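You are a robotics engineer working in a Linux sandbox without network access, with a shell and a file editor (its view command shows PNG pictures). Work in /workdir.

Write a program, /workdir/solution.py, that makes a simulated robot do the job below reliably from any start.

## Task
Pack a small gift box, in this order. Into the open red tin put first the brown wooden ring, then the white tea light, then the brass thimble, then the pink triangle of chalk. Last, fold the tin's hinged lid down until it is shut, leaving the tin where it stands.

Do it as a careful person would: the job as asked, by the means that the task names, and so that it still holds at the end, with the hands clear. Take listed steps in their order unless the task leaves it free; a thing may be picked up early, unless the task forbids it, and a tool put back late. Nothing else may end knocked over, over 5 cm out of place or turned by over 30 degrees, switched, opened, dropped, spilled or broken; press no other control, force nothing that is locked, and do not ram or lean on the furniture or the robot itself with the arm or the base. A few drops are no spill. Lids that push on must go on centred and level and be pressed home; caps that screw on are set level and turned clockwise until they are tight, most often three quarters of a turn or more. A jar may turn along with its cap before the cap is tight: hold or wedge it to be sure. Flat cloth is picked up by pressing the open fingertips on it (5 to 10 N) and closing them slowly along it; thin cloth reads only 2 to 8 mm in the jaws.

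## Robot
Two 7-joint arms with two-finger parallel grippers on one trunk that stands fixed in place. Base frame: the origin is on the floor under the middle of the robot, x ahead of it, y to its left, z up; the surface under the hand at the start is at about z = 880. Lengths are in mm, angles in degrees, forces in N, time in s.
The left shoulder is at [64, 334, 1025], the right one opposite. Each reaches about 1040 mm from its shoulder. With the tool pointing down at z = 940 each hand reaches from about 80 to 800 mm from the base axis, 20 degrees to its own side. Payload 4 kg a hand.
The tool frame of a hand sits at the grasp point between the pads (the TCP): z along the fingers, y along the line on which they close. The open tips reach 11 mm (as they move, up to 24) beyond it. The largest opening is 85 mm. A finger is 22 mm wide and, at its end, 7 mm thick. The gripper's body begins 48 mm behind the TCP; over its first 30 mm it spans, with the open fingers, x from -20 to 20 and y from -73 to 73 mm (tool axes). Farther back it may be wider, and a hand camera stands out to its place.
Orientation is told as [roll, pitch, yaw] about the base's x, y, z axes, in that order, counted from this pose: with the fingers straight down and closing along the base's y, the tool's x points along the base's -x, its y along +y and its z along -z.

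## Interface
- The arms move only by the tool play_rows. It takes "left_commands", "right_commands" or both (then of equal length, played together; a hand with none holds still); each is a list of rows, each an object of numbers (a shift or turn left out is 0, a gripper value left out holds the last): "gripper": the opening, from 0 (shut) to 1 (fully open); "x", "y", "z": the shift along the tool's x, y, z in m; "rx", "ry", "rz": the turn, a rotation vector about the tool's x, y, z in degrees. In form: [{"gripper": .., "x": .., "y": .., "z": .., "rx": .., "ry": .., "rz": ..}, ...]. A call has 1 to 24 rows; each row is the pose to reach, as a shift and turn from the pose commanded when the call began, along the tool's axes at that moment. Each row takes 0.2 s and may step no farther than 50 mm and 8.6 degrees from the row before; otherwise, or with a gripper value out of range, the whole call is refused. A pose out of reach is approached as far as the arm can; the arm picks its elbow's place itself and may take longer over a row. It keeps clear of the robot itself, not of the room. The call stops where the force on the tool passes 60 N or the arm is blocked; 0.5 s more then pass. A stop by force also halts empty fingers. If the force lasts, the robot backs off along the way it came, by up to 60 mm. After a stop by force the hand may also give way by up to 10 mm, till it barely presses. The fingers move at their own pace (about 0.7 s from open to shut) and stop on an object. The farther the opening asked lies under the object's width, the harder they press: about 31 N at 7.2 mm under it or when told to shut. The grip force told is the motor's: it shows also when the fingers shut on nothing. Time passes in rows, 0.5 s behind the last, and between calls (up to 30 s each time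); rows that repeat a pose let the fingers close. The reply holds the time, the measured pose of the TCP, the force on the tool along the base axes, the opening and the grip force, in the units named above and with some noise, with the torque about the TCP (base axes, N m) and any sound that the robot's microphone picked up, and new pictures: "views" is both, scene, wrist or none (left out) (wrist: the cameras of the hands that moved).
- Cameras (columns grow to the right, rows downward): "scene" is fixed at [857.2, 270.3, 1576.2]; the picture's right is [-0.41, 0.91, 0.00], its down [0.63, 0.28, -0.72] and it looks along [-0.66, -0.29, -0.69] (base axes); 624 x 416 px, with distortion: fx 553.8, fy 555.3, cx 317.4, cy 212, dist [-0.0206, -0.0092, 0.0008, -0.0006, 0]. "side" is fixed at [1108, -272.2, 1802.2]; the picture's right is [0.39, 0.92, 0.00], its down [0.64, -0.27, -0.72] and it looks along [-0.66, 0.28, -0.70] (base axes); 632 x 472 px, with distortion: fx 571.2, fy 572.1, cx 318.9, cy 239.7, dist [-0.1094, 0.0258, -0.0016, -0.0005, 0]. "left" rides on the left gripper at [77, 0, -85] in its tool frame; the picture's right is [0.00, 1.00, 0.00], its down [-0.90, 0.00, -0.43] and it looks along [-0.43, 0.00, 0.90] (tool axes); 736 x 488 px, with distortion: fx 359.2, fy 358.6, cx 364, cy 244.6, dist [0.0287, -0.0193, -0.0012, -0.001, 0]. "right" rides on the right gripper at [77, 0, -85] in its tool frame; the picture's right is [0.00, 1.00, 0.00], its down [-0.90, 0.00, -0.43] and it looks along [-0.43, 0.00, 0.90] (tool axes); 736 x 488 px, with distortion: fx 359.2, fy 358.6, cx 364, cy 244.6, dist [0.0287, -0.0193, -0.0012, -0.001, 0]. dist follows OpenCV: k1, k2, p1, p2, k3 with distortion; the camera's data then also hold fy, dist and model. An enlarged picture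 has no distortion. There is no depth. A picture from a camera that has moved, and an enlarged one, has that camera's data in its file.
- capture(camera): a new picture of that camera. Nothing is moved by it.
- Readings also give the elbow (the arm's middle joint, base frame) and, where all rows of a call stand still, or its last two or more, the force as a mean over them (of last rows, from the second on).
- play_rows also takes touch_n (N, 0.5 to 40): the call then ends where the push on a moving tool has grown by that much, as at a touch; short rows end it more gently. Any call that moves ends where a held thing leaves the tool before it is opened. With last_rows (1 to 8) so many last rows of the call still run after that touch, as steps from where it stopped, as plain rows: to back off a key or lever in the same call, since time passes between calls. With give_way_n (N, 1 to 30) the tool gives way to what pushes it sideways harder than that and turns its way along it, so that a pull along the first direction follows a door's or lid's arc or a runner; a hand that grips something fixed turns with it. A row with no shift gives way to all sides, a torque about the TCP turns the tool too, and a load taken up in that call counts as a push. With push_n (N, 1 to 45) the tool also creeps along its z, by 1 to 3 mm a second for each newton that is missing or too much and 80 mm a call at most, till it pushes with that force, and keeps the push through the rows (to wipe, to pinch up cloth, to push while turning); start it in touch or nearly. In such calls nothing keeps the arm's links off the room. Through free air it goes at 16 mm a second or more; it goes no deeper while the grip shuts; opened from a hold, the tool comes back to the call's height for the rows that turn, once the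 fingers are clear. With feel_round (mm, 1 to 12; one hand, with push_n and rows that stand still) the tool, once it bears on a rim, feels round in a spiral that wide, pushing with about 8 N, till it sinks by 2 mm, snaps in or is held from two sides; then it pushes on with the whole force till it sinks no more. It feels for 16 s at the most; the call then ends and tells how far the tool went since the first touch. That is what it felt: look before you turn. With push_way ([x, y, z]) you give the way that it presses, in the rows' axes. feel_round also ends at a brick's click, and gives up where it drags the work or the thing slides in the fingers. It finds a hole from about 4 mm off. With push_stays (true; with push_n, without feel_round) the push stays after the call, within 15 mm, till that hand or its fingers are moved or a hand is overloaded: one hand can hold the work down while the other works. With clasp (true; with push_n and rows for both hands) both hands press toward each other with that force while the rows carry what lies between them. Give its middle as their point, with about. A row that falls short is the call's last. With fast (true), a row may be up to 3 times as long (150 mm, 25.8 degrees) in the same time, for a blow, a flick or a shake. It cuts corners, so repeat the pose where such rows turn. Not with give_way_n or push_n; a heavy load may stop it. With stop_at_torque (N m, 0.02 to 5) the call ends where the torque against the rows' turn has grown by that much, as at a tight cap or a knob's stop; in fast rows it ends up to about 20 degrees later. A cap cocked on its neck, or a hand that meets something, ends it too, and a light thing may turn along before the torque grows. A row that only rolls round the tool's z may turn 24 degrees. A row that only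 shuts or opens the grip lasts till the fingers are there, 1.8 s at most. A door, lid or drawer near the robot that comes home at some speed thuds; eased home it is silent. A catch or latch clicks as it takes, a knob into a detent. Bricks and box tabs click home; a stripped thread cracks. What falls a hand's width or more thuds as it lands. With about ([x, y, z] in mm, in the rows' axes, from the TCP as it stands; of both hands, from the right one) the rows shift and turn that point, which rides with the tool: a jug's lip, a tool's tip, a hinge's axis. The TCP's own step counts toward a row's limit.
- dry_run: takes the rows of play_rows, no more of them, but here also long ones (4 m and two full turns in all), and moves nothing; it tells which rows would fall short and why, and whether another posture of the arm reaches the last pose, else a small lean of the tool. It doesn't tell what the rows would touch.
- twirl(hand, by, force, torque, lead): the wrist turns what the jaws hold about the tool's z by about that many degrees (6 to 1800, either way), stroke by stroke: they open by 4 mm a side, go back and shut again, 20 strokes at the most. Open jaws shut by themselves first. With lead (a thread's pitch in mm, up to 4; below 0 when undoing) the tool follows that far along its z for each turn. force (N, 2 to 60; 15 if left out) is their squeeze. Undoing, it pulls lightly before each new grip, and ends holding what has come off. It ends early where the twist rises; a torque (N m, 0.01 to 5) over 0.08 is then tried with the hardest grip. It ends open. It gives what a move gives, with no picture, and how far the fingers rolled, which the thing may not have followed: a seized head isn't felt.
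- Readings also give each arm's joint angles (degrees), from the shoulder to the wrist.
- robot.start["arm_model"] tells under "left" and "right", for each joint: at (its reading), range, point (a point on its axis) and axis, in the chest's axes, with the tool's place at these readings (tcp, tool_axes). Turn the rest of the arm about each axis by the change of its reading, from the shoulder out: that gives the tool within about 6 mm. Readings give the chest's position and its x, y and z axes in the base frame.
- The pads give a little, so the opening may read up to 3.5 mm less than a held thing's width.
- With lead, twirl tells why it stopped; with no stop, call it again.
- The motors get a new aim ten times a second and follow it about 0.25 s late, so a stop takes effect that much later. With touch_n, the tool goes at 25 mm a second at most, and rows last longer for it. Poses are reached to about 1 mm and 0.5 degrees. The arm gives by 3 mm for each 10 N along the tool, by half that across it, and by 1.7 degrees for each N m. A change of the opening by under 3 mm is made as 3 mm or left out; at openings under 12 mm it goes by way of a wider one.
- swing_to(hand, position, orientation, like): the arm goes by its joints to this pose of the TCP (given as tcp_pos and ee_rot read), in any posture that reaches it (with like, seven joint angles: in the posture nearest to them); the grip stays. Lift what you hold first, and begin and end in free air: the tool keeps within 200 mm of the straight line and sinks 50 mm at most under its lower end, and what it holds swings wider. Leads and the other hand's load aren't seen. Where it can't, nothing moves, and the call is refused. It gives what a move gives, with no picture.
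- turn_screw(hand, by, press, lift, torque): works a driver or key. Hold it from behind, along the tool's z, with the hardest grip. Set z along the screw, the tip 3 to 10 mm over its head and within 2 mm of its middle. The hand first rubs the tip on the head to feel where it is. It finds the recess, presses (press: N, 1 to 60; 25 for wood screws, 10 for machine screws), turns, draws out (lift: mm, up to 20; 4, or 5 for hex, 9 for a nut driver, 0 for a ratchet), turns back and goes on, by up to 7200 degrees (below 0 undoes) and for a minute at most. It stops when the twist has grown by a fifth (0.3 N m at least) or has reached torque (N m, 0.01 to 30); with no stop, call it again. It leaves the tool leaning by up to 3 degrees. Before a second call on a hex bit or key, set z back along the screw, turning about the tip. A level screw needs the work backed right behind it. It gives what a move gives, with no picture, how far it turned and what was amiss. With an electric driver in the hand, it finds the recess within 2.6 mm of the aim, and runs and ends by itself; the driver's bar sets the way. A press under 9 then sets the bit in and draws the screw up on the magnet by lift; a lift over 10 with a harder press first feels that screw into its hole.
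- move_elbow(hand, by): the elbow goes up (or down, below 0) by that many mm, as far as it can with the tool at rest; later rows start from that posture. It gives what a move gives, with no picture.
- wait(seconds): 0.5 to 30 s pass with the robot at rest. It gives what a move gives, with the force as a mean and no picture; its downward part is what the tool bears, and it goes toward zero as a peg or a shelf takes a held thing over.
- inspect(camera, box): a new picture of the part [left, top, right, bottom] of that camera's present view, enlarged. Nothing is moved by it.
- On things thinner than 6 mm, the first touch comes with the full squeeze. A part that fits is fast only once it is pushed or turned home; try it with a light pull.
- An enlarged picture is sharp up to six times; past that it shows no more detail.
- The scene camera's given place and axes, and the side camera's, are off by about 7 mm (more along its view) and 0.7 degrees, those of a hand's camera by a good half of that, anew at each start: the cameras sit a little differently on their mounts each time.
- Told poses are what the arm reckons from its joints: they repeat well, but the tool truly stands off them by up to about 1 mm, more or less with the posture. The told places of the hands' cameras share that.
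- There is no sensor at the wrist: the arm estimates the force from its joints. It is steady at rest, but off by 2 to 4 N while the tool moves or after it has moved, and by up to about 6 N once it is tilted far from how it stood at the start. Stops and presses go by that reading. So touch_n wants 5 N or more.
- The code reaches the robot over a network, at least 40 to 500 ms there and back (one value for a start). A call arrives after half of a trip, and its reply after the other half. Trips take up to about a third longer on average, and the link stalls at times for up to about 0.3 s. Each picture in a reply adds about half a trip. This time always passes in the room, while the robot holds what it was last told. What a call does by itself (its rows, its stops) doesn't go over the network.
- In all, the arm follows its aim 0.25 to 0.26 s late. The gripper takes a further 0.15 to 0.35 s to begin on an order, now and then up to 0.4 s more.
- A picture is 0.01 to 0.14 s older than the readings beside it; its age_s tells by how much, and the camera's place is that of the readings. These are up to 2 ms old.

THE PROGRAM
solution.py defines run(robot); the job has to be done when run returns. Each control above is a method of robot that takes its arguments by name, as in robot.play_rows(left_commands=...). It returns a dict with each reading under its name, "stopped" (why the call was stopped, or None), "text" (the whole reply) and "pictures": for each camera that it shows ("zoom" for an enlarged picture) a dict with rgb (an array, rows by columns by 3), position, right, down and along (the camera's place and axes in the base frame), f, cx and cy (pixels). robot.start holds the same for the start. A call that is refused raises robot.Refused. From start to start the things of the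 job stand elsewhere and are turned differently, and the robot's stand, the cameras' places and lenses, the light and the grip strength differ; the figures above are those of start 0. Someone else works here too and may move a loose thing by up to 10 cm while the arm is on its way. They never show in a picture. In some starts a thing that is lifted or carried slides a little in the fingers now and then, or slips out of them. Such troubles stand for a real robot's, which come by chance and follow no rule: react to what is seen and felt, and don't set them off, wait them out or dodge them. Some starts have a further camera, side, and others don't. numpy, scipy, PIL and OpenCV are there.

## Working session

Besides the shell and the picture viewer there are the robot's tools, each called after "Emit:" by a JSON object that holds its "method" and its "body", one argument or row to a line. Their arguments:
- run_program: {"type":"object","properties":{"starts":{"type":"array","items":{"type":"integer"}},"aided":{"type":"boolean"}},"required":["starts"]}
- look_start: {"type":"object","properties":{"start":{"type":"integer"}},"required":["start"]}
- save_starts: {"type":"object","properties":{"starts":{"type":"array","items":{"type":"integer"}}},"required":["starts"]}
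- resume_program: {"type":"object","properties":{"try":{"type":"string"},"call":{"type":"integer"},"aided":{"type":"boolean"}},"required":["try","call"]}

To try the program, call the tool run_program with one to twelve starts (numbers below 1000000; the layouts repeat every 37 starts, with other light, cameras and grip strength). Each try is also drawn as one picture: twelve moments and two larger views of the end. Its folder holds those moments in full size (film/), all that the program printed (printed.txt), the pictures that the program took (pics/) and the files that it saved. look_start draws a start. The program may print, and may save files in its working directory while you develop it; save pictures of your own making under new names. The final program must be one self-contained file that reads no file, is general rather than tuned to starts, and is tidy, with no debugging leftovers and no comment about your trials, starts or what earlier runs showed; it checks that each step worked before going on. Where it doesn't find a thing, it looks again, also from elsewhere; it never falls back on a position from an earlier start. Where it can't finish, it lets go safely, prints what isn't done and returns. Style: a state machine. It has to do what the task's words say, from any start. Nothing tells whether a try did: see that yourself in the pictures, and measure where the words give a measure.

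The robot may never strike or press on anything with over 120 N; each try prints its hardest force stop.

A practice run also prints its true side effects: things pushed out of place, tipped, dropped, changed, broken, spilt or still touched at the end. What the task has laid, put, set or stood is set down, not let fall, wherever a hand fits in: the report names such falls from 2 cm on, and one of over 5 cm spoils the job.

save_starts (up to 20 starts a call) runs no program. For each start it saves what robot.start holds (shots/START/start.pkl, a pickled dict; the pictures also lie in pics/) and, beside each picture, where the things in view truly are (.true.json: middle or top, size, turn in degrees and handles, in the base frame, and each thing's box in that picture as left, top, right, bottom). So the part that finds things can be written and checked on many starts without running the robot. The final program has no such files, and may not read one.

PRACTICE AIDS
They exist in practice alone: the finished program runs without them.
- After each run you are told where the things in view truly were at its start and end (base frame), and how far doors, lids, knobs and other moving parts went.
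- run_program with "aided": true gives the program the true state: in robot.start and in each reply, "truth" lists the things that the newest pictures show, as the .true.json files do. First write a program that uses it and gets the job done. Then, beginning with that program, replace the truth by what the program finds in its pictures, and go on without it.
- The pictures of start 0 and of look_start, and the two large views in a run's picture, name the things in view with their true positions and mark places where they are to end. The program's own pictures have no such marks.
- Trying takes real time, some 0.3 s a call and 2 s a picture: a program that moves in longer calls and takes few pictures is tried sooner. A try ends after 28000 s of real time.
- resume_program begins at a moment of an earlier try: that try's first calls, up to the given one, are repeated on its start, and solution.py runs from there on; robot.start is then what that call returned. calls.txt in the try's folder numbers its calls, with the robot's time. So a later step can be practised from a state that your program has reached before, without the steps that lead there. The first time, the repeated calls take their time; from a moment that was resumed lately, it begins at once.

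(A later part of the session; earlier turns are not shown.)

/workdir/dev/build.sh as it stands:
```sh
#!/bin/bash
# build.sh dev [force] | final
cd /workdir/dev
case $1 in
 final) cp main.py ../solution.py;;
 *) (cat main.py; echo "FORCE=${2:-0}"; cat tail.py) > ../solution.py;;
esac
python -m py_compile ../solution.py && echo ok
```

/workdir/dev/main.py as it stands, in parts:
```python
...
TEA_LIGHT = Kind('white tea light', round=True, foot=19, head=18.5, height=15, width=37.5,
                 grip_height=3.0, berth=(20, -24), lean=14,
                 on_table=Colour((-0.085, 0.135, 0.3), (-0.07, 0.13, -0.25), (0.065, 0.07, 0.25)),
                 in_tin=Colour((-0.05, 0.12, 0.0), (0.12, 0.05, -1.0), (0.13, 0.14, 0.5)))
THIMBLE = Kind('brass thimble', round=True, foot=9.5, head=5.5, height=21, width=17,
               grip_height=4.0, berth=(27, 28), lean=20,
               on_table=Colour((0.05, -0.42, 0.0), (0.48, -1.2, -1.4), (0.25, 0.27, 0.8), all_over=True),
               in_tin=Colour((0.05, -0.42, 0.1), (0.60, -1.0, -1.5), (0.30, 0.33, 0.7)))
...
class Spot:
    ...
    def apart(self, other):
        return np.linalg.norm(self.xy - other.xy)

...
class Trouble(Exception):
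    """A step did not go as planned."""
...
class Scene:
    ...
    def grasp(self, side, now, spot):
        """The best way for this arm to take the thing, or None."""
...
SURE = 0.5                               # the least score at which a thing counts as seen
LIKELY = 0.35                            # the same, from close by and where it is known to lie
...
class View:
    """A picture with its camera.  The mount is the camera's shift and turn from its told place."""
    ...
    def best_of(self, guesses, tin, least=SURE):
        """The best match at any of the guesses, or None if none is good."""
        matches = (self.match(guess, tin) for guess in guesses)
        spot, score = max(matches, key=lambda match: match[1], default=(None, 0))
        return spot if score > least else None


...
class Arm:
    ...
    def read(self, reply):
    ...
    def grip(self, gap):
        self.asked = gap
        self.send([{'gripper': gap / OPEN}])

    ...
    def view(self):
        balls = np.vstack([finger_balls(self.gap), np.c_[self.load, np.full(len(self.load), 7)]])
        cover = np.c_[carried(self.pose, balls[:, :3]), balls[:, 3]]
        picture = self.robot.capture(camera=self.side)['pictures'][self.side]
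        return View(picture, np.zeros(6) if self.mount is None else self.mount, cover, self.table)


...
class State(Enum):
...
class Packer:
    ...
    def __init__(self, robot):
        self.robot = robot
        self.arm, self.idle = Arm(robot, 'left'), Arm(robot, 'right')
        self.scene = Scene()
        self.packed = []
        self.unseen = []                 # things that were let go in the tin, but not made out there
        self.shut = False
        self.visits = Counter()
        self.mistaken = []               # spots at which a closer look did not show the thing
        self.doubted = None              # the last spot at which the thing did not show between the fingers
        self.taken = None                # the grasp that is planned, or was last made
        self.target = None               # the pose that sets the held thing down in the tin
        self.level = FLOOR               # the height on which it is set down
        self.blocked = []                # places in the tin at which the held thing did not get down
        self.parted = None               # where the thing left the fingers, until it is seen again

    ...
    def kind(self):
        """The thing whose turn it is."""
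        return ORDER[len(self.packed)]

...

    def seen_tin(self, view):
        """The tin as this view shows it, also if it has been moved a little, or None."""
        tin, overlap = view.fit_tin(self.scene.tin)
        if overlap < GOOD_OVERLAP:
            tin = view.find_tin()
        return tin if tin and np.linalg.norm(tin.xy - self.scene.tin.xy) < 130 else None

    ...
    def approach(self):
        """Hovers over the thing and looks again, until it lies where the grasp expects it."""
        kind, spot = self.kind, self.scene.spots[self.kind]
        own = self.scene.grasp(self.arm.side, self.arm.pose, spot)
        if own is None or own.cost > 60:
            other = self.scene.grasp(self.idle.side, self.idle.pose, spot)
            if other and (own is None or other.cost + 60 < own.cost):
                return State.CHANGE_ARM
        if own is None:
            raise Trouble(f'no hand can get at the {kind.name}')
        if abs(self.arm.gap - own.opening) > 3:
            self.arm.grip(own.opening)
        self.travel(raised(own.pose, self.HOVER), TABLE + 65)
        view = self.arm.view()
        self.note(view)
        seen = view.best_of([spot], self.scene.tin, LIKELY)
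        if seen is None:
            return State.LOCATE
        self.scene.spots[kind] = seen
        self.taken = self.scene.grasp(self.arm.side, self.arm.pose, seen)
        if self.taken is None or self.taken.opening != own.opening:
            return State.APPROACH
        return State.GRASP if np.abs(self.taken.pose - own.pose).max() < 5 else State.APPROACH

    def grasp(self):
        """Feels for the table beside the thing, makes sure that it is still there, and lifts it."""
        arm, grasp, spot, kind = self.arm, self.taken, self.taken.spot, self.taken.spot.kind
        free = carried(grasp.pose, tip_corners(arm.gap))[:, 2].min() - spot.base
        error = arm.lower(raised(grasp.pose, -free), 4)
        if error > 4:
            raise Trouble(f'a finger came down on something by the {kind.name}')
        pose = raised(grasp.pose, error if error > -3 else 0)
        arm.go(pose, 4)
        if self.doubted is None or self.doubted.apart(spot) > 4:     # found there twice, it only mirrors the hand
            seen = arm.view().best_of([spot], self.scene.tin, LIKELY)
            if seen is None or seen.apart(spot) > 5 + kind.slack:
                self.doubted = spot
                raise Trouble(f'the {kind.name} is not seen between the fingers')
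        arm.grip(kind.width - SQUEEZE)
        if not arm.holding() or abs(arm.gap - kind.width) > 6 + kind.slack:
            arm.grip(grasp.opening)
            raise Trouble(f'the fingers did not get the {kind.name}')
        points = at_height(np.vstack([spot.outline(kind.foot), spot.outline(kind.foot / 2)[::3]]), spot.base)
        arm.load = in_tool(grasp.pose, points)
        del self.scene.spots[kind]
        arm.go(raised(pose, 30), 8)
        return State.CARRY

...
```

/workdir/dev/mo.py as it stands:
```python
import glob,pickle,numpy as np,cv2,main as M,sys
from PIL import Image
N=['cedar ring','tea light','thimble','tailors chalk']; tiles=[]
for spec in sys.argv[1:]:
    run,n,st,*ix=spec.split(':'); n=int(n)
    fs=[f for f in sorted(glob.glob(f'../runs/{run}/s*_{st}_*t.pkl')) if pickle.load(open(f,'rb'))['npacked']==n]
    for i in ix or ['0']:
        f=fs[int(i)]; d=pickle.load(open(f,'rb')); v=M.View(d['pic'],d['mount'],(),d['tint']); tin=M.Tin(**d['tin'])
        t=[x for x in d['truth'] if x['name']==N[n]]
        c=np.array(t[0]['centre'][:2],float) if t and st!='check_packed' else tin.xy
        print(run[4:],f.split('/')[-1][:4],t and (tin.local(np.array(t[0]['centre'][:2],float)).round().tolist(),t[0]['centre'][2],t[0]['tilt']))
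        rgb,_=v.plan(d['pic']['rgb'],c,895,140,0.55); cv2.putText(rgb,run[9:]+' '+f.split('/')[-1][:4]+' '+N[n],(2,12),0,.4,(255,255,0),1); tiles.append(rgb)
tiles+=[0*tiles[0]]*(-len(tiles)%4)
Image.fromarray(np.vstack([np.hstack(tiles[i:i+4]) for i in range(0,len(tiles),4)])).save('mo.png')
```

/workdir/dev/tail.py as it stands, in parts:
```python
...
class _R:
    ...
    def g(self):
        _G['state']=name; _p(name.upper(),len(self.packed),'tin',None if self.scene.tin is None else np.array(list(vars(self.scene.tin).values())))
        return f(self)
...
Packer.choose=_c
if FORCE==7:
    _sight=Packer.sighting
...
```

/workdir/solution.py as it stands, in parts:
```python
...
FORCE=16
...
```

```bash
cd /workdir/runs/036_start235; n=$(grep -n "DROP" log.txt | head -1 | cut -d: -f1); sed -n "$n,\$p" log.txt | grep -v "^ *[0-9.]* *[lr] [0-9]" | grep -v " fit " | cut -c1-170 | head -120; tail -8 log.txt | cut -c1-200
```

```text
 114.7 DROP 1
 123.8 RECOVER 1 tin [500.6 -49.   -0.1  91.9]
 131.7    pic 16 left
 131.7      see ring (array([483.5, -12.2]), 0, 884.0, 0.0) [0.8] (array([484., -10.]), 889.0, 0, 'err', 2.2)
 131.7 CHOOSE 1 tin [500.8 -48.9  -0.1  91.9]
 131.7 LOCATE 1 tin [500.8 -48.9  -0.1  91.9]
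 133.5    pic 17 left
 133.5      see thimble (array([ 383.9, -143.7]), 0, 880.0, 0.0) [0.71] (array([ 384., -142.]), 890.0, 0, 'err', 1.7)
 135.4    pic 18 left
 135.4      see light (array([ 463.1, -192.1]), 0, 880.0, 0.0) [0.72, 0.34] (array([ 462., -191.]), 888.0, 177, 'err', 1.6)
 135.4      see thimble (array([ 383.7, -143.3]), 0, 880.0, 0.0) [0.68] (array([ 384., -142.]), 890.0, 0, 'err', 1.3)
 137.4    pic 19 left
 137.4      see light (array([ 463.2, -191.4]), 0, 880.0, 0.0) [0.72] (array([ 462., -191.]), 888.0, 177, 'err', 1.2)
 137.4      see thimble (array([ 383.8, -142.8]), 0, 880.0, 0.0) [0.69] (array([ 384., -142.]), 890.0, 0, 'err', 0.8)
 137.4 APPROACH 1 tin [500.8 -48.9  -0.1  91.9]
 143.1    pic 20 left
 143.1      see light None [0.2] (array([ 462., -191.]), 888.0, 177, 'err', 1.2)
 143.1      see light (array([ 663. , -112.1]), 0, 880.0, 0.0) [0.52, 0.34, 0.28] (array([ 462., -191.]), 888.0, 177, 'err', 215.9)
 143.1      see thimble (array([ 383.6, -142.1]), 0, 880.0, 0.0) [0.69] (array([ 384., -142.]), 890.0, 0, 'err', 0.4)
 143.1      see light None [0.2] (array([ 462., -191.]), 888.0, 177, 'err', 1.2)
 143.1 LOCATE 1 tin [500.8 -48.9  -0.1  91.9]
 152.2    pic 21 left
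 152.2      see light None [-0.01] (array([ 462., -191.]), 888.0, 177, 'err', 215.9)
 152.2      see chalk (array([604.4, 175.8]), 184, 880.0, 0.0) [0.89] (array([603.7, 179.1]), 883.0, 0, 'err', 3.5)
 154.5    pic 22 left
 154.5      see light None [-0.01] (array([ 462., -191.]), 888.0, 177, 'err', 215.9)
 154.5      see light (array([ 463.3, -194. ]), 0, 880.0, 0.0) [0.85, 0.34, 0.35] (array([ 462., -191.]), 888.0, 177, 'err', 3.3)
 154.5      see thimble (array([ 383.2, -143.8]), 0, 880.0, 0.0) [0.66] (array([ 384., -142.]), 890.0, 0, 'err', 1.9)
 154.5      see chalk (array([603.6, 179.7]), 192, 880.0, 0.0) [0.93] (array([603.7, 179.1]), 883.0, 0, 'err', 0.5)
 158.6    pic 23 left
 158.6      see light (array([ 462.9, -191.8]), 0, 880.0, 0.0) [0.72] (array([ 462., -191.]), 888.0, 177, 'err', 1.2)
 158.6      see thimble (array([ 383.5, -143.3]), 0, 880.0, 0.0) [0.68] (array([ 384., -142.]), 890.0, 0, 'err', 1.4)
 158.6 APPROACH 1 tin [500.8 -48.9  -0.1  91.9]
 163.2    pic 24 left
 163.2      see light None [0.24] (array([ 462., -191.]), 888.0, 177, 'err', 1.2)
 163.2      see light (array([ 661.6, -111. ]), 0, 880.0, 0.0) [0.5, 0.34, 0.28] (array([ 462., -191.]), 888.0, 177, 'err', 215.0)
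 163.2      see thimble (array([ 383.3, -141.7]), 0, 880.0, 0.0) [0.68] (array([ 384., -142.]), 890.0, 0, 'err', 0.8)
 163.2      see light None [0.24] (array([ 462., -191.]), 888.0, 177, 'err', 1.2)
 163.2 LOCATE 1 tin [500.8 -48.9  -0.1  91.9]
 174.7    pic 25 left
 174.7      see light None [-0.01] (array([ 462., -191.]), 888.0, 177, 'err', 215.0)
 174.7      see chalk (array([603.6, 177. ]), 304, 880.0, 0.0) [0.91] (array([603.7, 179.1]), 883.0, 0, 'err', 2.2)
 177.0    pic 26 left
 177.0      see light None [-0.01] (array([ 462., -191.]), 888.0, 177, 'err', 215.0)
 177.0      see light (array([ 463.1, -193.7]), 0, 880.0, 0.0) [0.7, 0.32, 0.33] (array([ 462., -191.]), 888.0, 177, 'err', 3.0)
 177.0      see thimble (array([ 382.8, -144.2]), 0, 880.0, 0.0) [0.66] (array([ 384., -142.]), 890.0, 0, 'err', 2.5)
 177.0      see chalk (array([603.5, 179.3]), 312, 880.0, 0.0) [0.93] (array([603.7, 179.1]), 883.0, 0, 'err', 0.3)
 181.1    pic 27 left
 181.1      see light (array([ 462.8, -191.7]), 0, 880.0, 0.0) [0.72] (array([ 462., -191.]), 888.0, 177, 'err', 1.1)
 181.1      see thimble (array([ 383.5, -143.2]), 0, 880.0, 0.0) [0.68] (array([ 384., -142.]), 890.0, 0, 'err', 1.3)
 181.1 APPROACH 1 tin [500.8 -48.9  -0.1  91.9]
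 185.8    pic 28 left
 185.8      see light None [0.22] (array([ 462., -191.]), 888.0, 177, 'err', 1.1)
 185.8      see thimble (array([ 383.3, -141.5]), 0, 880.0, 0.0) [0.69] (array([ 384., -142.]), 890.0, 0, 'err', 0.8)
 185.8      see light None [0.22] (array([ 462., -191.]), 888.0, 177, 'err', 1.1)
 185.8 LOCATE 1 tin [500.8 -48.9  -0.1  91.9]
 189.1    pic 29 left
 189.1      see light (array([ 463.2, -190.5]), 0, 880.0, 0.0) [0.69] (array([ 462., -191.]), 888.0, 177, 'err', 1.3)
 189.1      see thimble (array([ 384., -142.]), 0, 880.0, 0.0) [0.68] (array([ 384., -142.]), 890.0, 0, 'err', 0.0)
 190.7    pic 30 left
 190.7      see light (array([ 463.1, -191.5]), 0, 880.0, 0.0) [0.71] (array([ 462., -191.]), 888.0, 177, 'err', 1.2)
 190.7      see thimble (array([ 383.7, -142.6]), 0, 880.0, 0.0) [0.7] (array([ 384., -142.]), 890.0, 0, 'err', 0.7)
 190.7 APPROACH 1 tin [500.8 -48.9  -0.1  91.9]
 193.8    pic 31 left
 193.8      see light None [0.14] (array([ 462., -191.]), 888.0, 177, 'err', 1.2)
 193.8      see light (array([ 662. , -110.8]), 0, 880.0, 0.0) [0.53, 0.33, 0.25] (array([ 462., -191.]), 888.0, 177, 'err', 215.5)
 193.8      see thimble (array([ 383.6, -142.1]), 0, 880.0, 0.0) [0.7] (array([ 384., -142.]), 890.0, 0, 'err', 0.4)
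 193.8      see light None [0.14] (array([ 462., -191.]), 888.0, 177, 'err', 1.2)
 193.8 LOCATE 1 tin [500.8 -48.9  -0.1  91.9]
 202.9    pic 32 left
 202.9      see light None [-0.01] (array([ 462., -191.]), 888.0, 177, 'err', 215.5)
 202.9      see chalk (array([604.1, 176.5]), 424, 880.0, 0.0) [0.9] (array([603.7, 179.1]), 883.0, 0, 'err', 2.7)
 205.2    pic 33 left
 205.2      see light None [-0.01] (array([ 462., -191.]), 888.0, 177, 'err', 215.5)
 205.2      see light (array([ 462.9, -193.4]), 0, 880.0, 0.0) [0.85, 0.35, 0.34] (array([ 462., -191.]), 888.0, 177, 'err', 2.6)
 205.2      see thimble (array([ 382.9, -143.9]), 0, 880.0, 0.0) [0.66] (array([ 384., -142.]), 890.0, 0, 'err', 2.2)
 205.2      see chalk (array([603.5, 179.6]), 432, 880.0, 0.0) [0.93] (array([603.7, 179.1]), 883.0, 0, 'err', 0.5)
 209.3    pic 34 left
 209.3      see light (array([ 462.9, -191.5]), 0, 880.0, 0.0) [0.72] (array([ 462., -191.]), 888.0, 177, 'err', 1.0)
 209.3      see thimble (array([ 383.6, -143.1]), 0, 880.0, 0.0) [0.68] (array([ 384., -142.]), 890.0, 0, 'err', 1.2)
 209.3 APPROACH 1 tin [500.8 -48.9  -0.1  91.9]
 214.1    pic 35 left
 214.1      see light None [0.21] (array([ 462., -191.]), 888.0, 177, 'err', 1.0)
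 214.1      see light (array([ 662.6, -112.9]), 0, 880.0, 0.0) [0.51, 0.34, 0.29] (array([ 462., -191.]), 888.0, 177, 'err', 215.3)
 214.1      see thimble (array([ 383.6, -142.2]), 0, 880.0, 0.0) [0.69] (array([ 384., -142.]), 890.0, 0, 'err', 0.5)
 214.1      see light None [0.21] (array([ 462., -191.]), 888.0, 177, 'err', 1.0)
 214.1 LOCATE 1 tin [500.8 -48.9  -0.1  91.9]
 221.3    pic 36 left
 221.3      see light None [-0.01] (array([ 462., -191.]), 888.0, 177, 'err', 215.3)
 221.3      see chalk (array([603.7, 177.2]), 544, 880.0, 0.0) [0.91] (array([603.7, 179.1]), 883.0, 0, 'err', 2.0)
 223.6    pic 37 left
 223.6      see light None [-0.01] (array([ 462., -191.]), 888.0, 177, 'err', 215.3)
 223.6      see light (array([ 463.1, -194.1]), 0, 880.0, 0.0) [0.87, 0.34, 0.34] (array([ 462., -191.]), 888.0, 177, 'err', 3.3)
 223.6      see thimble (array([ 383.1, -144. ]), 0, 880.0, 0.0) [0.67] (array([ 384., -142.]), 890.0, 0, 'err', 2.2)
 223.6      see chalk (array([603.5, 179.6]), 552, 880.0, 0.0) [0.93] (array([603.7, 179.1]), 883.0, 0, 'err', 0.5)
 227.7    pic 38 left
 227.7      see light (array([ 462.9, -191.5]), 0, 880.0, 0.0) [0.72] (array([ 462., -191.]), 888.0, 177, 'err', 1.0)
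 227.7      see thimble (array([ 383.5, -143.1]), 0, 880.0, 0.0) [0.68] (array([ 384., -142.]), 890.0, 0, 'err', 1.2)
 227.7 APPROACH 1 tin [500.8 -48.9  -0.1  91.9]
 232.4    pic 39 left
 232.4      see light None [0.21] (array([ 462., -191.]), 888.0, 177, 'err', 1.0)
 232.4      see light (array([ 662.6, -112. ]), 0, 880.0, 0.0) [0.51, 0.4, 0.34] (array([ 462., -191.]), 888.0, 177, 'err', 215.6)
 232.4      see thimble (array([ 383.4, -142. ]), 0, 880.0, 0.0) [0.69] (array([ 384., -142.]), 890.0, 0, 'err', 0.6)
 232.4      see light None [0.21] (array([ 462., -191.]), 888.0, 177, 'err', 1.0)
 232.4 LOCATE 1 tin [500.8 -48.9  -0.1  91.9]
 241.4    pic 40 left
 241.4      see light None [-0.01] (array([ 462., -191.]), 888.0, 177, 'err', 215.6)
 241.4      see chalk (array([603.8, 176.8]), 664, 880.0, 0.0) [0.9] (array([603.7, 179.1]), 883.0, 0, 'err', 2.4)
 243.5    pic 41 left
 243.5      see light None [-0.01] (array([ 462., -191.]), 888.0, 177, 'err', 215.6)
 243.5      see light (array([ 463.3, -194.9]), 0, 880.0, 0.0) [0.82, 0.38, 0.36] (array([ 462., -191.]), 888.0, 177, 'err', 4.1)
 243.5      see thimble (array([ 383.3, -143.9]), 0, 880.0, 0.0) [0.67] (array([ 384., -142.]), 890.0, 0, 'err', 2.0)
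 243.5      see chalk (array([603.6, 179.5]), 672, 880.0, 0.0) [0.92] (array([603.7, 179.1]), 883.0, 0, 'err', 0.4)
 247.6    pic 42 left
 247.6      see light (array([ 462.9, -191.7]), 0, 880.0, 0.0) [0.72] (array([ 462., -191.]), 888.0, 177, 'err', 1.1)
 247.6      see thimble (array([ 383.6, -143.3]), 0, 880.0, 0.0) [0.68] (array([ 384., -142.]), 890.0, 0, 'err', 1.3)
 247.6 APPROACH 1 tin [500.8 -48.9  -0.1  91.9]
 252.4    pic 43 left
 252.4      see light None [0.27] (array([ 462., -191.]), 888.0, 177, 'err', 1.1)
 252.4      see thimble (array([ 383.5, -141.9]), 0, 880.0, 0.0) [0.68] (array([ 384., -142.]), 890.0, 0, 'err', 0.5)
 469.9    pic 89 left
 469.9      see light None [0.24] (array([ 462., -191.]), 888.0, 177, 'err', 0.9)
 469.9      see thimble (array([ 383.3, -142.1]), 0, 880.0, 0.0) [0.69] (array([ 384., -142.]), 890.0, 0, 'err', 0.7)
 469.9      see light None [0.24] (array([ 462., -191.]), 888.0, 177, 'err', 0.9)
 469.9 GIVE_UP 1 tin [500.8 -48.9  -0.1  91.9]
 469.9 RETREAT 1 tin [500.8 -48.9  -0.1  91.9]
 471.9    l 1  [458.4, -195.5, 947.3] [-0.1, -13.6, 39.9] F [-0.3, 0.0, -0.9] gap 85.1 0.1 j [ 54  58 -22  34  31  93  75]  
 480.5    l 22  [457.9, -195.2, 1036.6] [-0.2, -13.6, 39.8] F [0.2, 0.6, -1.5] gap 85.1 0.1 j [ 59  64 -18   2  33 115  87]  
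```

```bash
cd /workdir/dev; python mo.py 036_start235:1:locate:2:3:4:5:6:7:8:9
```

```text
start235 s017 ([-38.0, -142.0], 888.0, 177)
start235 s018 ([-38.0, -142.0], 888.0, 177)
start235 s019 ([-38.0, -142.0], 888.0, 177)
start235 s021 ([-38.0, -142.0], 888.0, 177)
start235 s022 ([-38.0, -142.0], 888.0, 177)
start235 s023 ([-38.0, -142.0], 888.0, 177)
start235 s025 ([-38.0, -142.0], 888.0, 177)
start235 s026 ([-38.0, -142.0], 888.0, 177)
```

View /workdir/dev/mo.png

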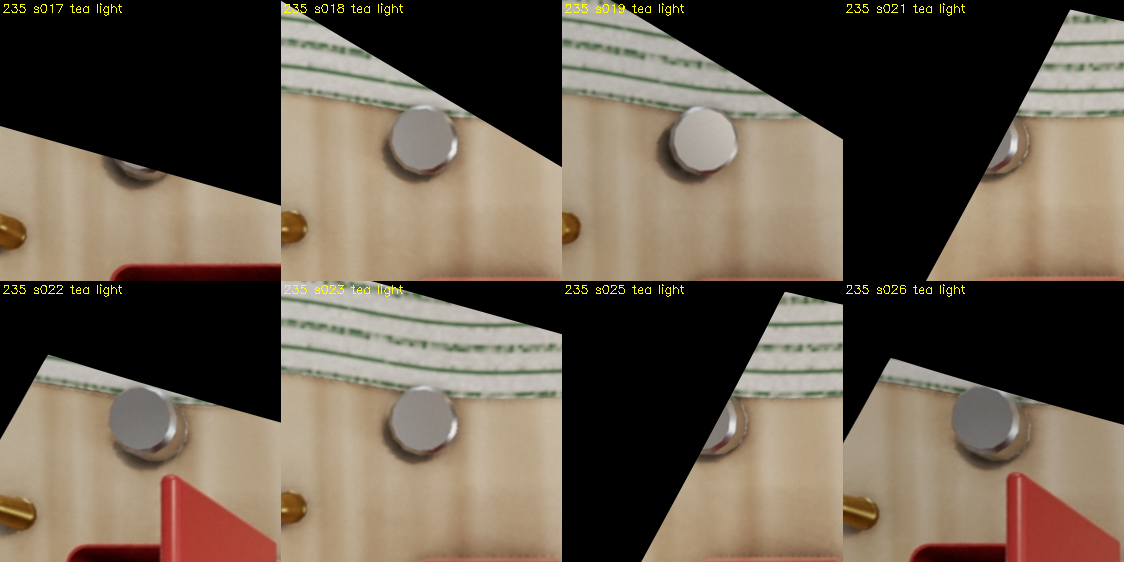

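```bash
cd /workdir/dev; python - <<'E'
s=open('/workdir/dev/main.py').read()
def rep(old,new):
    global s
    assert s.count(old)==1,old
    s=s.replace(old,new)
rep('''        if self.doubted is None or self.doubted.apart(spot) > 4:     # found there twice, it only mirrors the hand
            seen = arm.view().best_of([spot], self.scene.tin, LIKELY)
            if seen is None or seen.apart(spot) > 5 + kind.slack:
                self.doubted = spot
                raise Trouble(f'the {kind.name} is not seen between the fingers')
''','''        if self.close_look(arm.view(), spot, 5 + kind.slack) is None:
            raise Trouble(f'the {kind.name} is not seen between the fingers')
''')
rep('''            arm.grip(grasp.opening)
            raise Trouble(f'the fingers did not get''','''            arm.grip(grasp.opening)
            if self.doubted is spot:
                self.mistaken.append(self.scene.spots.pop(kind))
            raise Trouble(f'the fingers did not get''')
rep('''        seen = view.best_of([spot], self.scene.tin, LIKELY)
        if seen is None:
            return State.LOCATE
''','''        seen = self.close_look(view, spot, 25)
        if seen is None:
            return State.LOCATE
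''')
rep('''    def seen_tin(self, view):''','''    def close_look(self, view, spot, within):
        """The thing within so many mm of the spot, or None.  From close by, bare metal may only mirror
        its surroundings: a spot at which the thing was found anew after such a miss is trusted."""
        seen = view.best_of([spot], self.scene.tin, LIKELY)
        if seen and seen.apart(spot) < within:
            return seen
        before, self.doubted = self.doubted, spot
        return spot if before and before.apart(spot) < 4 else None

    def seen_tin(self, view):''')
rep('''# the last spot at which the thing did not show between the fingers''','''# the last spot at which the thing did not show from close by''')
rep('''# spots at which a closer look did not show the thing''','''# spots at which the thing turned out not to be''')
open('/workdir/dev/main.py','w').write(s)
E
awk 'length>120' main.py; ./build.sh dev 14
```

```text
ok
```

Emit:
{"method": "run_program", "body": {
  "starts": [235,237,238,239,240,241,242,243],
  "aided": true
}}

```text
start 235: the program ran to its end; ended at 382 s after 224 calls; force stops 0; side effects: none; picture: runs/037_start235/film.png
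truly, at the start (base frame, mm): cedar ring middle [308.0, -5.0, 885.0], turned -152.0 degrees; red hinged tin top [500.0, -50.0, 884.0], turned -90.0 degrees; tea light middle [271.0, 125.0, 887.0], turned 92.0 degrees; thimble middle [384.0, -142.0, 890.0], turned 23.0 degrees; tailors chalk middle [608.0, 174.0, 883.0], turned -140.0 degrees; red hinged tin lid middle [551.0, -50.0, 988.0], turned to 92.0 degrees (shut 0.0, open 105.0); red hinged tin middle [500.0, -50.0, 910.0], turned -90.0 degrees; striped tea towel middle [500.0, -360.0, 881.0], its own corners [[720.0, -496.0, 881.0], [691.0, -196.0, 881.0], [289.0, -230.0, 881.0], [318.0, -530.0, 881.0]], 100% lying open
truly, at the end (base frame, mm): cedar ring middle [488.0, -11.0, 889.0], turned 67.0 degrees; red hinged tin top [500.0, -49.0, 884.0], turned -90.0 degrees; tea light middle [494.0, -77.0, 891.0], turned -11.0 degrees; thimble middle [472.0, -92.0, 892.0], turned 41.0 degrees; tailors chalk middle [533.0, -50.0, 904.0], turned 126.0 degrees; red hinged tin lid middle [499.0, -49.0, 943.0], turned to -0.0 degrees (shut 0.0, open 105.0); ironing press plug middle [305.0, -610.0, 928.0], turned 90.0 degrees; striped tea towel middle [500.0, -360.0, 881.0], its own corners [[720.0, -496.0, 881.0], [691.0, -196.0, 881.0], [289.0, -230.0, 881.0], [318.0, -530.0, 881.0]], 100% lying open
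truly, parts that move: red hinged tin lid turns from 0 (shut) to 105 (open) degrees: 92 at the start, -0 to 92 on the way, -0 at the end
CARRY: probe drop
CARRY: probe drop
CARRY: probe drop
CARRY: probe drop
CHECK_PACKED: the pink chalk is not seen in the tin
CHECK_PACKED: the pink chalk is not seen in the tin
Not certain: the pink chalk was let go in the tin, and then seen neither there nor elsewhere.

start 237: the program ran to its end; ended at 264 s after 169 calls; force stops 0; side effects: none; picture: runs/037_start237/film.png
truly, at the start (base frame, mm): cedar ring middle [283.0, 82.0, 885.0], turned 87.0 degrees; red hinged tin top [500.0, -50.0, 884.0], turned -90.0 degrees; tea light middle [342.0, 14.0, 887.0], turned -87.0 degrees; thimble middle [466.0, -144.0, 890.0], turned -4.0 degrees; tailors chalk middle [493.0, 117.0, 883.0], turned 3.0 degrees; red hinged tin lid middle [551.0, -50.0, 988.0], turned to 92.0 degrees (shut 0.0, open 105.0); red hinged tin middle [500.0, -50.0, 910.0], turned -90.0 degrees; striped tea towel middle [499.0, -360.0, 881.0], its own corners [[719.0, -496.0, 881.0], [691.0, -196.0, 881.0], [289.0, -230.0, 881.0], [318.0, -530.0, 881.0]], 100% lying open
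truly, at the end (base frame, mm): cedar ring middle [481.0, -14.0, 889.0], turned 73.0 degrees; tea light middle [484.0, -24.0, 901.0], turned 150.0 degrees; thimble middle [526.0, -95.0, 892.0], turned 68.0 degrees; tailors chalk middle [521.0, -61.0, 887.0], turned -147.0 degrees; red hinged tin lid middle [497.0, -50.0, 943.0], turned to -0.0 degrees (shut 0.0, open 105.0); ironing press plug middle [305.0, -610.0, 928.0], turned 90.0 degrees; striped tea towel middle [499.0, -360.0, 881.0], its own corners [[719.0, -496.0, 881.0], [691.0, -196.0, 881.0], [289.0, -230.0, 881.0], [318.0, -530.0, 881.0]], 100% lying open
truly, parts that move: red hinged tin lid turns from 0 (shut) to 105 (open) degrees: 92 at the start, -0 to 92 on the way, -0 at the end
CARRY: probe drop
GRASP: the brown wooden ring is not seen between the fingers
CARRY: probe drop
CARRY: probe drop
CARRY: probe drop
All four things are in the tin, and its lid is shut.

start 238: the program ran to its end; ended at 202 s after 130 calls; force stops 0; side effects: none; picture: runs/037_start238/film.png
truly, at the start (base frame, mm): cedar ring middle [368.0, -214.0, 885.0], turned 3.0 degrees; red hinged tin top [500.0, -100.0, 884.0], turned -90.0 degrees; tea light middle [285.0, -153.0, 887.0], turned 33.0 degrees; thimble middle [429.0, -106.0, 890.0], turned -118.0 degrees; tailors chalk middle [313.0, -77.0, 883.0], turned -174.0 degrees; red hinged tin lid middle [551.0, -100.0, 988.0], turned to 92.0 degrees (shut 0.0, open 105.0); red hinged tin middle [500.0, -100.0, 910.0], turned -90.0 degrees; striped tea towel middle [500.0, -410.0, 881.0], its own corners [[720.0, -546.0, 881.0], [691.0, -246.0, 881.0], [289.0, -280.0, 881.0], [318.0, -580.0, 881.0]], 100% lying open
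truly, at the end (base frame, mm): cedar ring middle [496.0, -125.0, 889.0], turned 99.0 degrees; red hinged tin top [500.0, -100.0, 884.0], turned -90.0 degrees; tea light middle [501.0, -77.0, 891.0], turned -25.0 degrees; thimble middle [470.0, -104.0, 894.0], turned -23.0 degrees; tailors chalk middle [488.0, -105.0, 901.0], turned -11.0 degrees; red hinged tin lid middle [499.0, -100.0, 943.0], turned to -0.0 degrees (shut 0.0, open 105.0); ironing press plug middle [305.0, -660.0, 928.0], turned 90.0 degrees; striped tea towel middle [500.0, -410.0, 881.0], its own corners [[720.0, -546.0, 881.0], [691.0, -246.0, 881.0], [289.0, -280.0, 881.0], [318.0, -580.0, 881.0]], 100% lying open
truly, parts that move: red hinged tin lid turns from 0 (shut) to 105 (open) degrees: 92 at the start, -0 to 92 on the way, -0 at the end
CARRY: probe drop
CARRY: probe drop
CARRY: probe drop
CARRY: probe drop
All four things are in the tin, and its lid is shut.

start 239: the program ran to its end; ended at 247 s after 141 calls; force stops 0; side effects: none; picture: runs/037_start239/film.png
truly, at the start (base frame, mm): cedar ring middle [348.0, -60.0, 885.0], turned 103.0 degrees; red hinged tin top [450.0, -50.0, 884.0], turned -90.0 degrees; tea light middle [458.0, 143.0, 887.0], turned -118.0 degrees; thimble middle [284.0, 136.0, 890.0], turned 176.0 degrees; tailors chalk middle [385.0, 170.0, 883.0], turned 73.0 degrees; red hinged tin lid middle [501.0, -50.0, 988.0], turned to 92.0 degrees (shut 0.0, open 105.0); red hinged tin middle [450.0, -50.0, 910.0], turned -90.0 degrees; striped tea towel middle [450.0, -360.0, 881.0], its own corners [[670.0, -496.0, 881.0], [641.0, -196.0, 881.0], [239.0, -230.0, 881.0], [268.0, -530.0, 881.0]], 100% lying open
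truly, at the end (base frame, mm): cedar ring middle [434.0, -11.0, 889.0], turned 93.0 degrees; red hinged tin top [450.0, -49.0, 884.0], turned -90.0 degrees; tea light middle [473.0, -33.0, 891.0], turned -157.0 degrees; thimble middle [436.0, -48.0, 892.0], turned -36.0 degrees; tailors chalk middle [430.0, -74.0, 887.0], turned 48.0 degrees; red hinged tin lid middle [449.0, -49.0, 943.0], turned to -0.0 degrees (shut 0.0, open 105.0); ironing press plug middle [255.0, -610.0, 928.0], turned 90.0 degrees; striped tea towel middle [450.0, -360.0, 881.0], its own corners [[670.0, -496.0, 881.0], [641.0, -196.0, 881.0], [239.0, -230.0, 881.0], [268.0, -530.0, 881.0]], 100% lying open; ironing press cord middle [497.0, -600.0, 895.0]
truly, parts that move: red hinged tin lid turns from 0 (shut) to 105 (open) degrees: 92 at the start, -0 to 92 on the way, -0 at the end
CARRY: probe drop
CARRY: probe drop
CARRY: probe drop
CARRY: probe drop
All four things are in the tin, and its lid is shut.

start 240: the program ran to its end; ended at 311 s after 208 calls; force stops 0; side effects: none; picture: runs/037_start240/film.png
truly, at the start (base frame, mm): cedar ring middle [281.0, -131.0, 885.0], turned -144.0 degrees; red hinged tin top [500.0, -50.0, 884.0], turned -90.0 degrees; tea light middle [417.0, -84.0, 887.0], turned 100.0 degrees; thimble middle [296.0, 24.0, 890.0], turned 161.0 degrees; tailors chalk middle [362.0, 138.0, 883.0], turned 25.0 degrees; red hinged tin lid middle [551.0, -50.0, 988.0], turned to 92.0 degrees (shut 0.0, open 105.0); striped tea towel middle [500.0, -360.0, 881.0], its own corners [[720.0, -496.0, 881.0], [691.0, -196.0, 881.0], [289.0, -230.0, 881.0], [318.0, -530.0, 881.0]], 100% lying open; red hinged tin middle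 [500.0, -50.0, 910.0], turned -90.0 degrees
truly, at the end (base frame, mm): red hinged tin lid middle [499.0, -50.0, 943.0], turned to -0.0 degrees (shut 0.0, open 105.0); ironing press plug middle [305.0, -610.0, 928.0], turned 90.0 degrees; striped tea towel middle [500.0, -360.0, 881.0], its own corners [[720.0, -496.0, 881.0], [691.0, -196.0, 881.0], [289.0, -230.0, 881.0], [318.0, -530.0, 881.0]], 100% lying open
truly, parts that move: red hinged tin lid turns from 0 (shut) to 105 (open) degrees: 92 at the start, -0 to 92 on the way, -0 at the end
CARRY: probe drop
CARRY: probe drop
CARRY: probe drop
CARRY: probe drop
CHECK_PACKED: the pink chalk is not seen in the tin
Not certain: the pink chalk was let go in the tin, and then seen neither there nor elsewhere.

start 241: the program ran to its end; ended at 267 s after 128 calls; force stops 0; side effects: none; picture: runs/037_start241/film.png
truly, at the start (base frame, mm): cedar ring middle [346.0, -130.0, 885.0], turned 158.0 degrees; red hinged tin top [450.0, -50.0, 884.0], turned -90.0 degrees; tea light middle [502.0, 135.0, 887.0], turned -140.0 degrees; thimble middle [357.0, 151.0, 890.0], turned 36.0 degrees; tailors chalk middle [429.0, 155.0, 883.0], turned 73.0 degrees; red hinged tin lid middle [501.0, -50.0, 988.0], turned to 92.0 degrees (shut 0.0, open 105.0); red hinged tin middle [450.0, -50.0, 910.0], turned -90.0 degrees; striped tea towel middle [449.0, -360.0, 881.0], its own corners [[669.0, -496.0, 881.0], [641.0, -196.0, 881.0], [239.0, -230.0, 881.0], [268.0, -530.0, 881.0]], 100% lying open
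truly, at the end (base frame, mm): cedar ring middle [463.0, -16.0, 889.0], turned 6.0 degrees; red hinged tin top [450.0, -50.0, 884.0], turned -90.0 degrees; tea light middle [438.0, -93.0, 891.0], turned 171.0 degrees; thimble middle [423.0, -95.0, 907.0], turned 125.0 degrees; tailors chalk middle [457.0, -59.0, 892.0], turned -163.0 degrees; red hinged tin lid middle [449.0, -50.0, 943.0], turned to -0.0 degrees (shut 0.0, open 105.0); ironing press plug middle [255.0, -610.0, 928.0], turned 90.0 degrees; striped tea towel middle [449.0, -360.0, 881.0], its own corners [[669.0, -496.0, 881.0], [641.0, -196.0, 881.0], [239.0, -230.0, 881.0], [268.0, -530.0, 881.0]], 100% lying open; ironing press cord middle [497.0, -600.0, 895.0]
truly, parts that move: red hinged tin lid turns from 0 (shut) to 105 (open) degrees: 92 at the start, -0 to 92 on the way, -0 at the end
CARRY: probe drop
CARRY: probe drop
CARRY: probe drop
CARRY: probe drop
All four things are in the tin, and its lid is shut.

start 242: the program ran to its end; ended at 327 s after 249 calls; force stops 0; side effects: none; picture: runs/037_start242/film.png
truly, at the start (base frame, mm): cedar ring middle [346.0, -109.0, 885.0], turned 164.0 degrees; red hinged tin top [550.0, 0.0, 884.0], turned -90.0 degrees; tea light middle [340.0, 88.0, 887.0], turned 4.0 degrees; thimble middle [356.0, 38.0, 890.0], turned -83.0 degrees; tailors chalk middle [676.0, 131.0, 883.0], turned -179.0 degrees; red hinged tin lid middle [601.0, 0.0, 988.0], turned to 92.0 degrees (shut 0.0, open 105.0); red hinged tin middle [550.0, 0.0, 910.0], turned -90.0 degrees; striped tea towel middle [549.0, -310.0, 881.0], its own corners [[769.0, -446.0, 881.0], [741.0, -146.0, 881.0], [339.0, -180.0, 881.0], [368.0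, -480.0, 881.0]], 100% lying open
truly, at the end (base frame, mm): cedar ring middle [550.0, -10.0, 889.0], turned -25.0 degrees; tailors chalk middle [521.0, 18.0, 894.0], turned 74.0 degrees; red hinged tin lid middle [549.0, 0.0, 943.0], turned to -0.0 degrees (shut 0.0, open 105.0); ironing press plug middle [355.0, -560.0, 928.0], turned 90.0 degrees
truly, parts that move: red hinged tin lid turns from 0 (shut) to 105 (open) degrees: 92 at the start, -0 to 92 on the way, -0 at the end
CARRY: probe drop
CARRY: probe drop
CHECK_PACKED: the white tea light is not seen in the tin
CHECK_PACKED: the white tea light is not seen in the tin
CARRY: probe drop
CARRY: probe drop
CHECK_PACKED: the pink chalk is not seen in the tin
Not certain: the white tea light was let go in the tin, and then seen neither there nor elsewhere.
Not certain: the pink chalk was let go in the tin, and then seen neither there nor elsewhere.

start 243: the program ran to its end; ended at 250 s after 150 calls; force stops 0; side effects: none; picture: runs/037_start243/film.png
truly, at the start (base frame, mm): cedar ring middle [422.0, -62.0, 885.0], turned -55.0 degrees; red hinged tin top [550.0, -50.0, 884.0], turned -90.0 degrees; tea light middle [526.0, 95.0, 887.0], turned -101.0 degrees; thimble middle [480.0, 106.0, 890.0], turned 2.0 degrees; tailors chalk middle [456.0, 157.0, 883.0], turned -145.0 degrees; red hinged tin lid middle [601.0, -50.0, 988.0], turned to 92.0 degrees (shut 0.0, open 105.0); red hinged tin middle [550.0, -50.0, 910.0], turned -90.0 degrees; striped tea towel middle [549.0, -360.0, 881.0], its own corners [[769.0, -496.0, 881.0], [741.0, -196.0, 881.0], [339.0, -230.0, 881.0], [368.0, -530.0, 881.0]], 100% lying open
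truly, at the end (base frame, mm): cedar ring middle [558.0, -12.0, 889.0], turned 151.0 degrees; tea light middle [567.0, -80.0, 891.0], turned 148.0 degrees; thimble middle [560.0, -55.0, 892.0], turned -69.0 degrees; tailors chalk middle [568.0, -32.0, 897.0], turned 71.0 degrees; red hinged tin lid middle [549.0, -50.0, 943.0], turned to -0.0 degrees (shut 0.0, open 105.0); ironing press plug middle [355.0, -610.0, 928.0], turned 90.0 degrees
truly, parts that move: red hinged tin lid turns from 0 (shut) to 105 (open) degrees: 92 at the start, -0 to 92 on the way, -0 at the end
CARRY: probe drop
CARRY: probe drop
CARRY: probe drop
CARRY: probe drop
All four things are in the tin, and its lid is shut.
```

```bash
cd /workdir/dev; python mo.py 037_start240:3:check_packed:0 037_start242:3:check_packed:0 037_start235:3:check_packed:0 035_start224:3:check_packed:0; ./build.sh dev 16
```

```text
start240 s038 ([-14.0, 2.0], 894.0, 90)
start242 s081 ([-29.0, 18.0], 894.0, 90)
start235 s038 ([32.0, -2.0], 904.0, 114)
start224 s055 ([-16.0, -35.0], 887.0, 0)
ok
```

View /workdir/dev/mo.png

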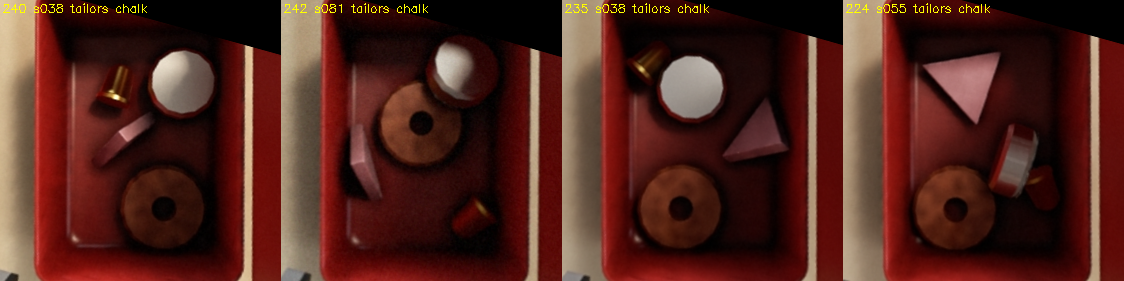

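Emit:
{"method": "run_program", "body": {
  "starts": [235,244,245,246],
  "aided": true
}}

```text
start 235: the program ran to its end; ended at 252 s after 129 calls; force stops 0; side effects: none; picture: runs/038_start235/film.png
truly, at the start (base frame, mm): cedar ring middle [308.0, -5.0, 885.0], turned -152.0 degrees; red hinged tin top [500.0, -50.0, 884.0], turned -90.0 degrees; tea light middle [271.0, 125.0, 887.0], turned 92.0 degrees; thimble middle [384.0, -142.0, 890.0], turned 23.0 degrees; tailors chalk middle [608.0, 174.0, 883.0], turned -140.0 degrees; red hinged tin lid middle [551.0, -50.0, 988.0], turned to 92.0 degrees (shut 0.0, open 105.0); red hinged tin middle [500.0, -50.0, 910.0], turned -90.0 degrees; striped tea towel middle [500.0, -360.0, 881.0], its own corners [[720.0, -496.0, 881.0], [691.0, -196.0, 881.0], [289.0, -230.0, 881.0], [318.0, -530.0, 881.0]], 100% lying open
truly, at the end (base frame, mm): cedar ring middle [482.0, -13.0, 889.0], turned 49.0 degrees; red hinged tin top [500.0, -50.0, 884.0], turned -90.0 degrees; tea light middle [523.0, -36.0, 891.0], turned 47.0 degrees; thimble middle [519.0, -99.0, 892.0], turned 128.0 degrees; tailors chalk middle [478.0, -84.0, 887.0], turned 119.0 degrees; red hinged tin lid middle [499.0, -50.0, 943.0], turned to -0.0 degrees (shut 0.0, open 105.0); ironing press plug middle [305.0, -610.0, 928.0], turned 90.0 degrees; striped tea towel middle [500.0, -360.0, 881.0], its own corners [[720.0, -496.0, 881.0], [691.0, -196.0, 881.0], [289.0, -230.0, 881.0], [318.0, -530.0, 881.0]], 100% lying open
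truly, parts that move: red hinged tin lid turns from 0 (shut) to 105 (open) degrees: 92 at the start, -0 to 92 on the way, -0 at the end
CARRY: probe drop
CARRY: probe drop
All four things are in the tin, and its lid is shut.

start 244: the program ran to its end; ended at 253 s after 138 calls; force stops 0; side effects: none; picture: runs/038_start244/film.png
truly, at the start (base frame, mm): cedar ring middle [350.0, -55.0, 885.0], turned 37.0 degrees; red hinged tin top [450.0, 0.0, 884.0], turned -90.0 degrees; tea light middle [251.0, -83.0, 887.0], turned 43.0 degrees; thimble middle [328.0, 212.0, 890.0], turned -55.0 degrees; tailors chalk middle [506.0, 132.0, 883.0], turned 85.0 degrees; red hinged tin lid middle [501.0, 0.0, 988.0], turned to 92.0 degrees (shut 0.0, open 105.0); striped tea towel middle [450.0, -310.0, 881.0], its own corners [[670.0, -446.0, 881.0], [641.0, -146.0, 881.0], [239.0, -180.0, 881.0], [268.0, -480.0, 881.0]], 100% lying open; red hinged tin middle [450.0, 0.0, 910.0], turned -90.0 degrees; folded hand towel middle [788.0, -277.0, 966.0], its own corners [[709.0, -388.0, 985.0], [685.0, -377.0, 978.0], [881.0, -380.0, 963.0], [863.0, -385.0, 971.0]], 19% lying open; folded hand towel middle [787.0, -272.0, 932.0], turned 90.0 degrees
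truly, at the end (base frame, mm): cedar ring middle [436.0, 36.0, 889.0], turned -125.0 degrees; tea light middle [440.0, -42.0, 891.0], turned -11.0 degrees; thimble middle [448.0, -12.0, 892.0], turned -135.0 degrees; tailors chalk middle [441.0, 22.0, 897.0], turned -119.0 degrees; red hinged tin lid middle [449.0, 1.0, 943.0], turned to -0.0 degrees (shut 0.0, open 105.0); ironing press plug middle [255.0, -560.0, 928.0], turned 90.0 degrees; striped tea towel middle [450.0, -310.0, 881.0], its own corners [[670.0, -446.0, 881.0], [641.0, -146.0, 881.0], [239.0, -180.0, 881.0], [268.0, -480.0, 881.0]], 100% lying open; ironing press cord middle [497.0, -550.0, 895.0]
truly, parts that move: red hinged tin lid turns from 0 (shut) to 105 (open) degrees: 92 at the start, -0 to 92 on the way, -0 at the end
CARRY: probe drop
CARRY: probe drop
All four things are in the tin, and its lid is shut.

start 245: the program ran to its end; ended at 233 s after 128 calls; force stops 0; side effects: none; picture: runs/038_start245/film.png
truly, at the start (base frame, mm): cedar ring middle [341.0, 119.0, 885.0], turned -91.0 degrees; red hinged tin top [500.0, 0.0, 884.0], turned -90.0 degrees; tea light middle [274.0, -33.0, 887.0], turned 93.0 degrees; thimble middle [512.0, 134.0, 890.0], turned 66.0 degrees; tailors chalk middle [399.0, -72.0, 883.0], turned -40.0 degrees; red hinged tin lid middle [551.0, 0.0, 988.0], turned to 92.0 degrees (shut 0.0, open 105.0); red hinged tin middle [500.0, 0.0, 910.0], turned -90.0 degrees; striped tea towel middle [499.0, -310.0, 881.0], its own corners [[719.0, -446.0, 881.0], [691.0, -146.0, 881.0], [289.0, -180.0, 881.0], [318.0, -480.0, 881.0]], 100% lying open
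truly, at the end (base frame, mm): cedar ring middle [488.0, 39.0, 889.0], turned 133.0 degrees; tea light middle [483.0, 43.0, 901.0], turned 15.0 degrees; thimble middle [505.0, -45.0, 892.0], turned 17.0 degrees; tailors chalk middle [486.0, -31.0, 895.0], turned -121.0 degrees; red hinged tin lid middle [499.0, 1.0, 943.0], turned to -0.0 degrees (shut 0.0, open 105.0); ironing press plug middle [305.0, -560.0, 928.0], turned 90.0 degrees; striped tea towel middle [499.0, -310.0, 881.0], its own corners [[719.0, -446.0, 881.0], [691.0, -146.0, 881.0], [289.0, -180.0, 881.0], [318.0, -480.0, 881.0]], 100% lying open
truly, parts that move: red hinged tin lid turns from 0 (shut) to 105 (open) degrees: 92 at the start, -0 to 92 on the way, -0 at the end
CARRY: probe drop
CARRY: probe drop
All four things are in the tin, and its lid is shut.

start 246: the program ran to its end; ended at 232 s after 126 calls; force stops 0; side effects: none; picture: runs/038_start246/film.png
truly, at the start (base frame, mm): cedar ring middle [333.0, -11.0, 885.0], turned 125.0 degrees; red hinged tin top [500.0, 0.0, 884.0], turned -90.0 degrees; tea light middle [406.0, 228.0, 887.0], turned -24.0 degrees; thimble middle [356.0, 89.0, 890.0], turned -48.0 degrees; tailors chalk middle [307.0, 138.0, 883.0], turned 169.0 degrees; red hinged tin lid middle [551.0, 0.0, 988.0], turned to 92.0 degrees (shut 0.0, open 105.0); red hinged tin middle [500.0, 0.0, 910.0], turned -90.0 degrees; striped tea towel middle [499.0, -310.0, 881.0], its own corners [[719.0, -446.0, 881.0], [691.0, -146.0, 881.0], [289.0, -180.0, 881.0], [318.0, -480.0, 881.0]], 100% lying open
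truly, at the end (base frame, mm): cedar ring middle [488.0, 39.0, 889.0], turned -58.0 degrees; red hinged tin top [500.0, 1.0, 884.0], turned -90.0 degrees; tea light middle [517.0, -12.0, 891.0], turned -15.0 degrees; thimble middle [505.0, 48.0, 905.0], turned -153.0 degrees; tailors chalk middle [481.0, -34.0, 887.0], turned 119.0 degrees; red hinged tin lid middle [499.0, 1.0, 943.0], turned to -0.0 degrees (shut 0.0, open 105.0); ironing press plug middle [305.0, -560.0, 928.0], turned 90.0 degrees; striped tea towel middle [499.0, -310.0, 881.0], its own corners [[719.0, -446.0, 881.0], [691.0, -146.0, 881.0], [289.0, -180.0, 881.0], [318.0, -480.0, 881.0]], 100% lying open
truly, parts that move: red hinged tin lid turns from 0 (shut) to 105 (open) degrees: 92 at the start, -0 to 92 on the way, -0 at the end
CARRY: probe drop
CARRY: probe drop
All four things are in the tin, and its lid is shut.
```

```bash
cd /workdir/dev; python - <<'E'
t=open('tail.py').read()
t=t.replace("if FORCE==7:","if FORCE==6:\n    _b2=View.best_of\n    View.best_of=lambda s,g,tin,least=SURE: None if least==LIKELY and g[0].kind in (TEA_LIGHT,THIMBLE) else _b2(s,g,tin,least)\nif FORCE==7:")
open('tail.py','w').write(t)
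E
./build.sh dev 6
```

```text
ok
```

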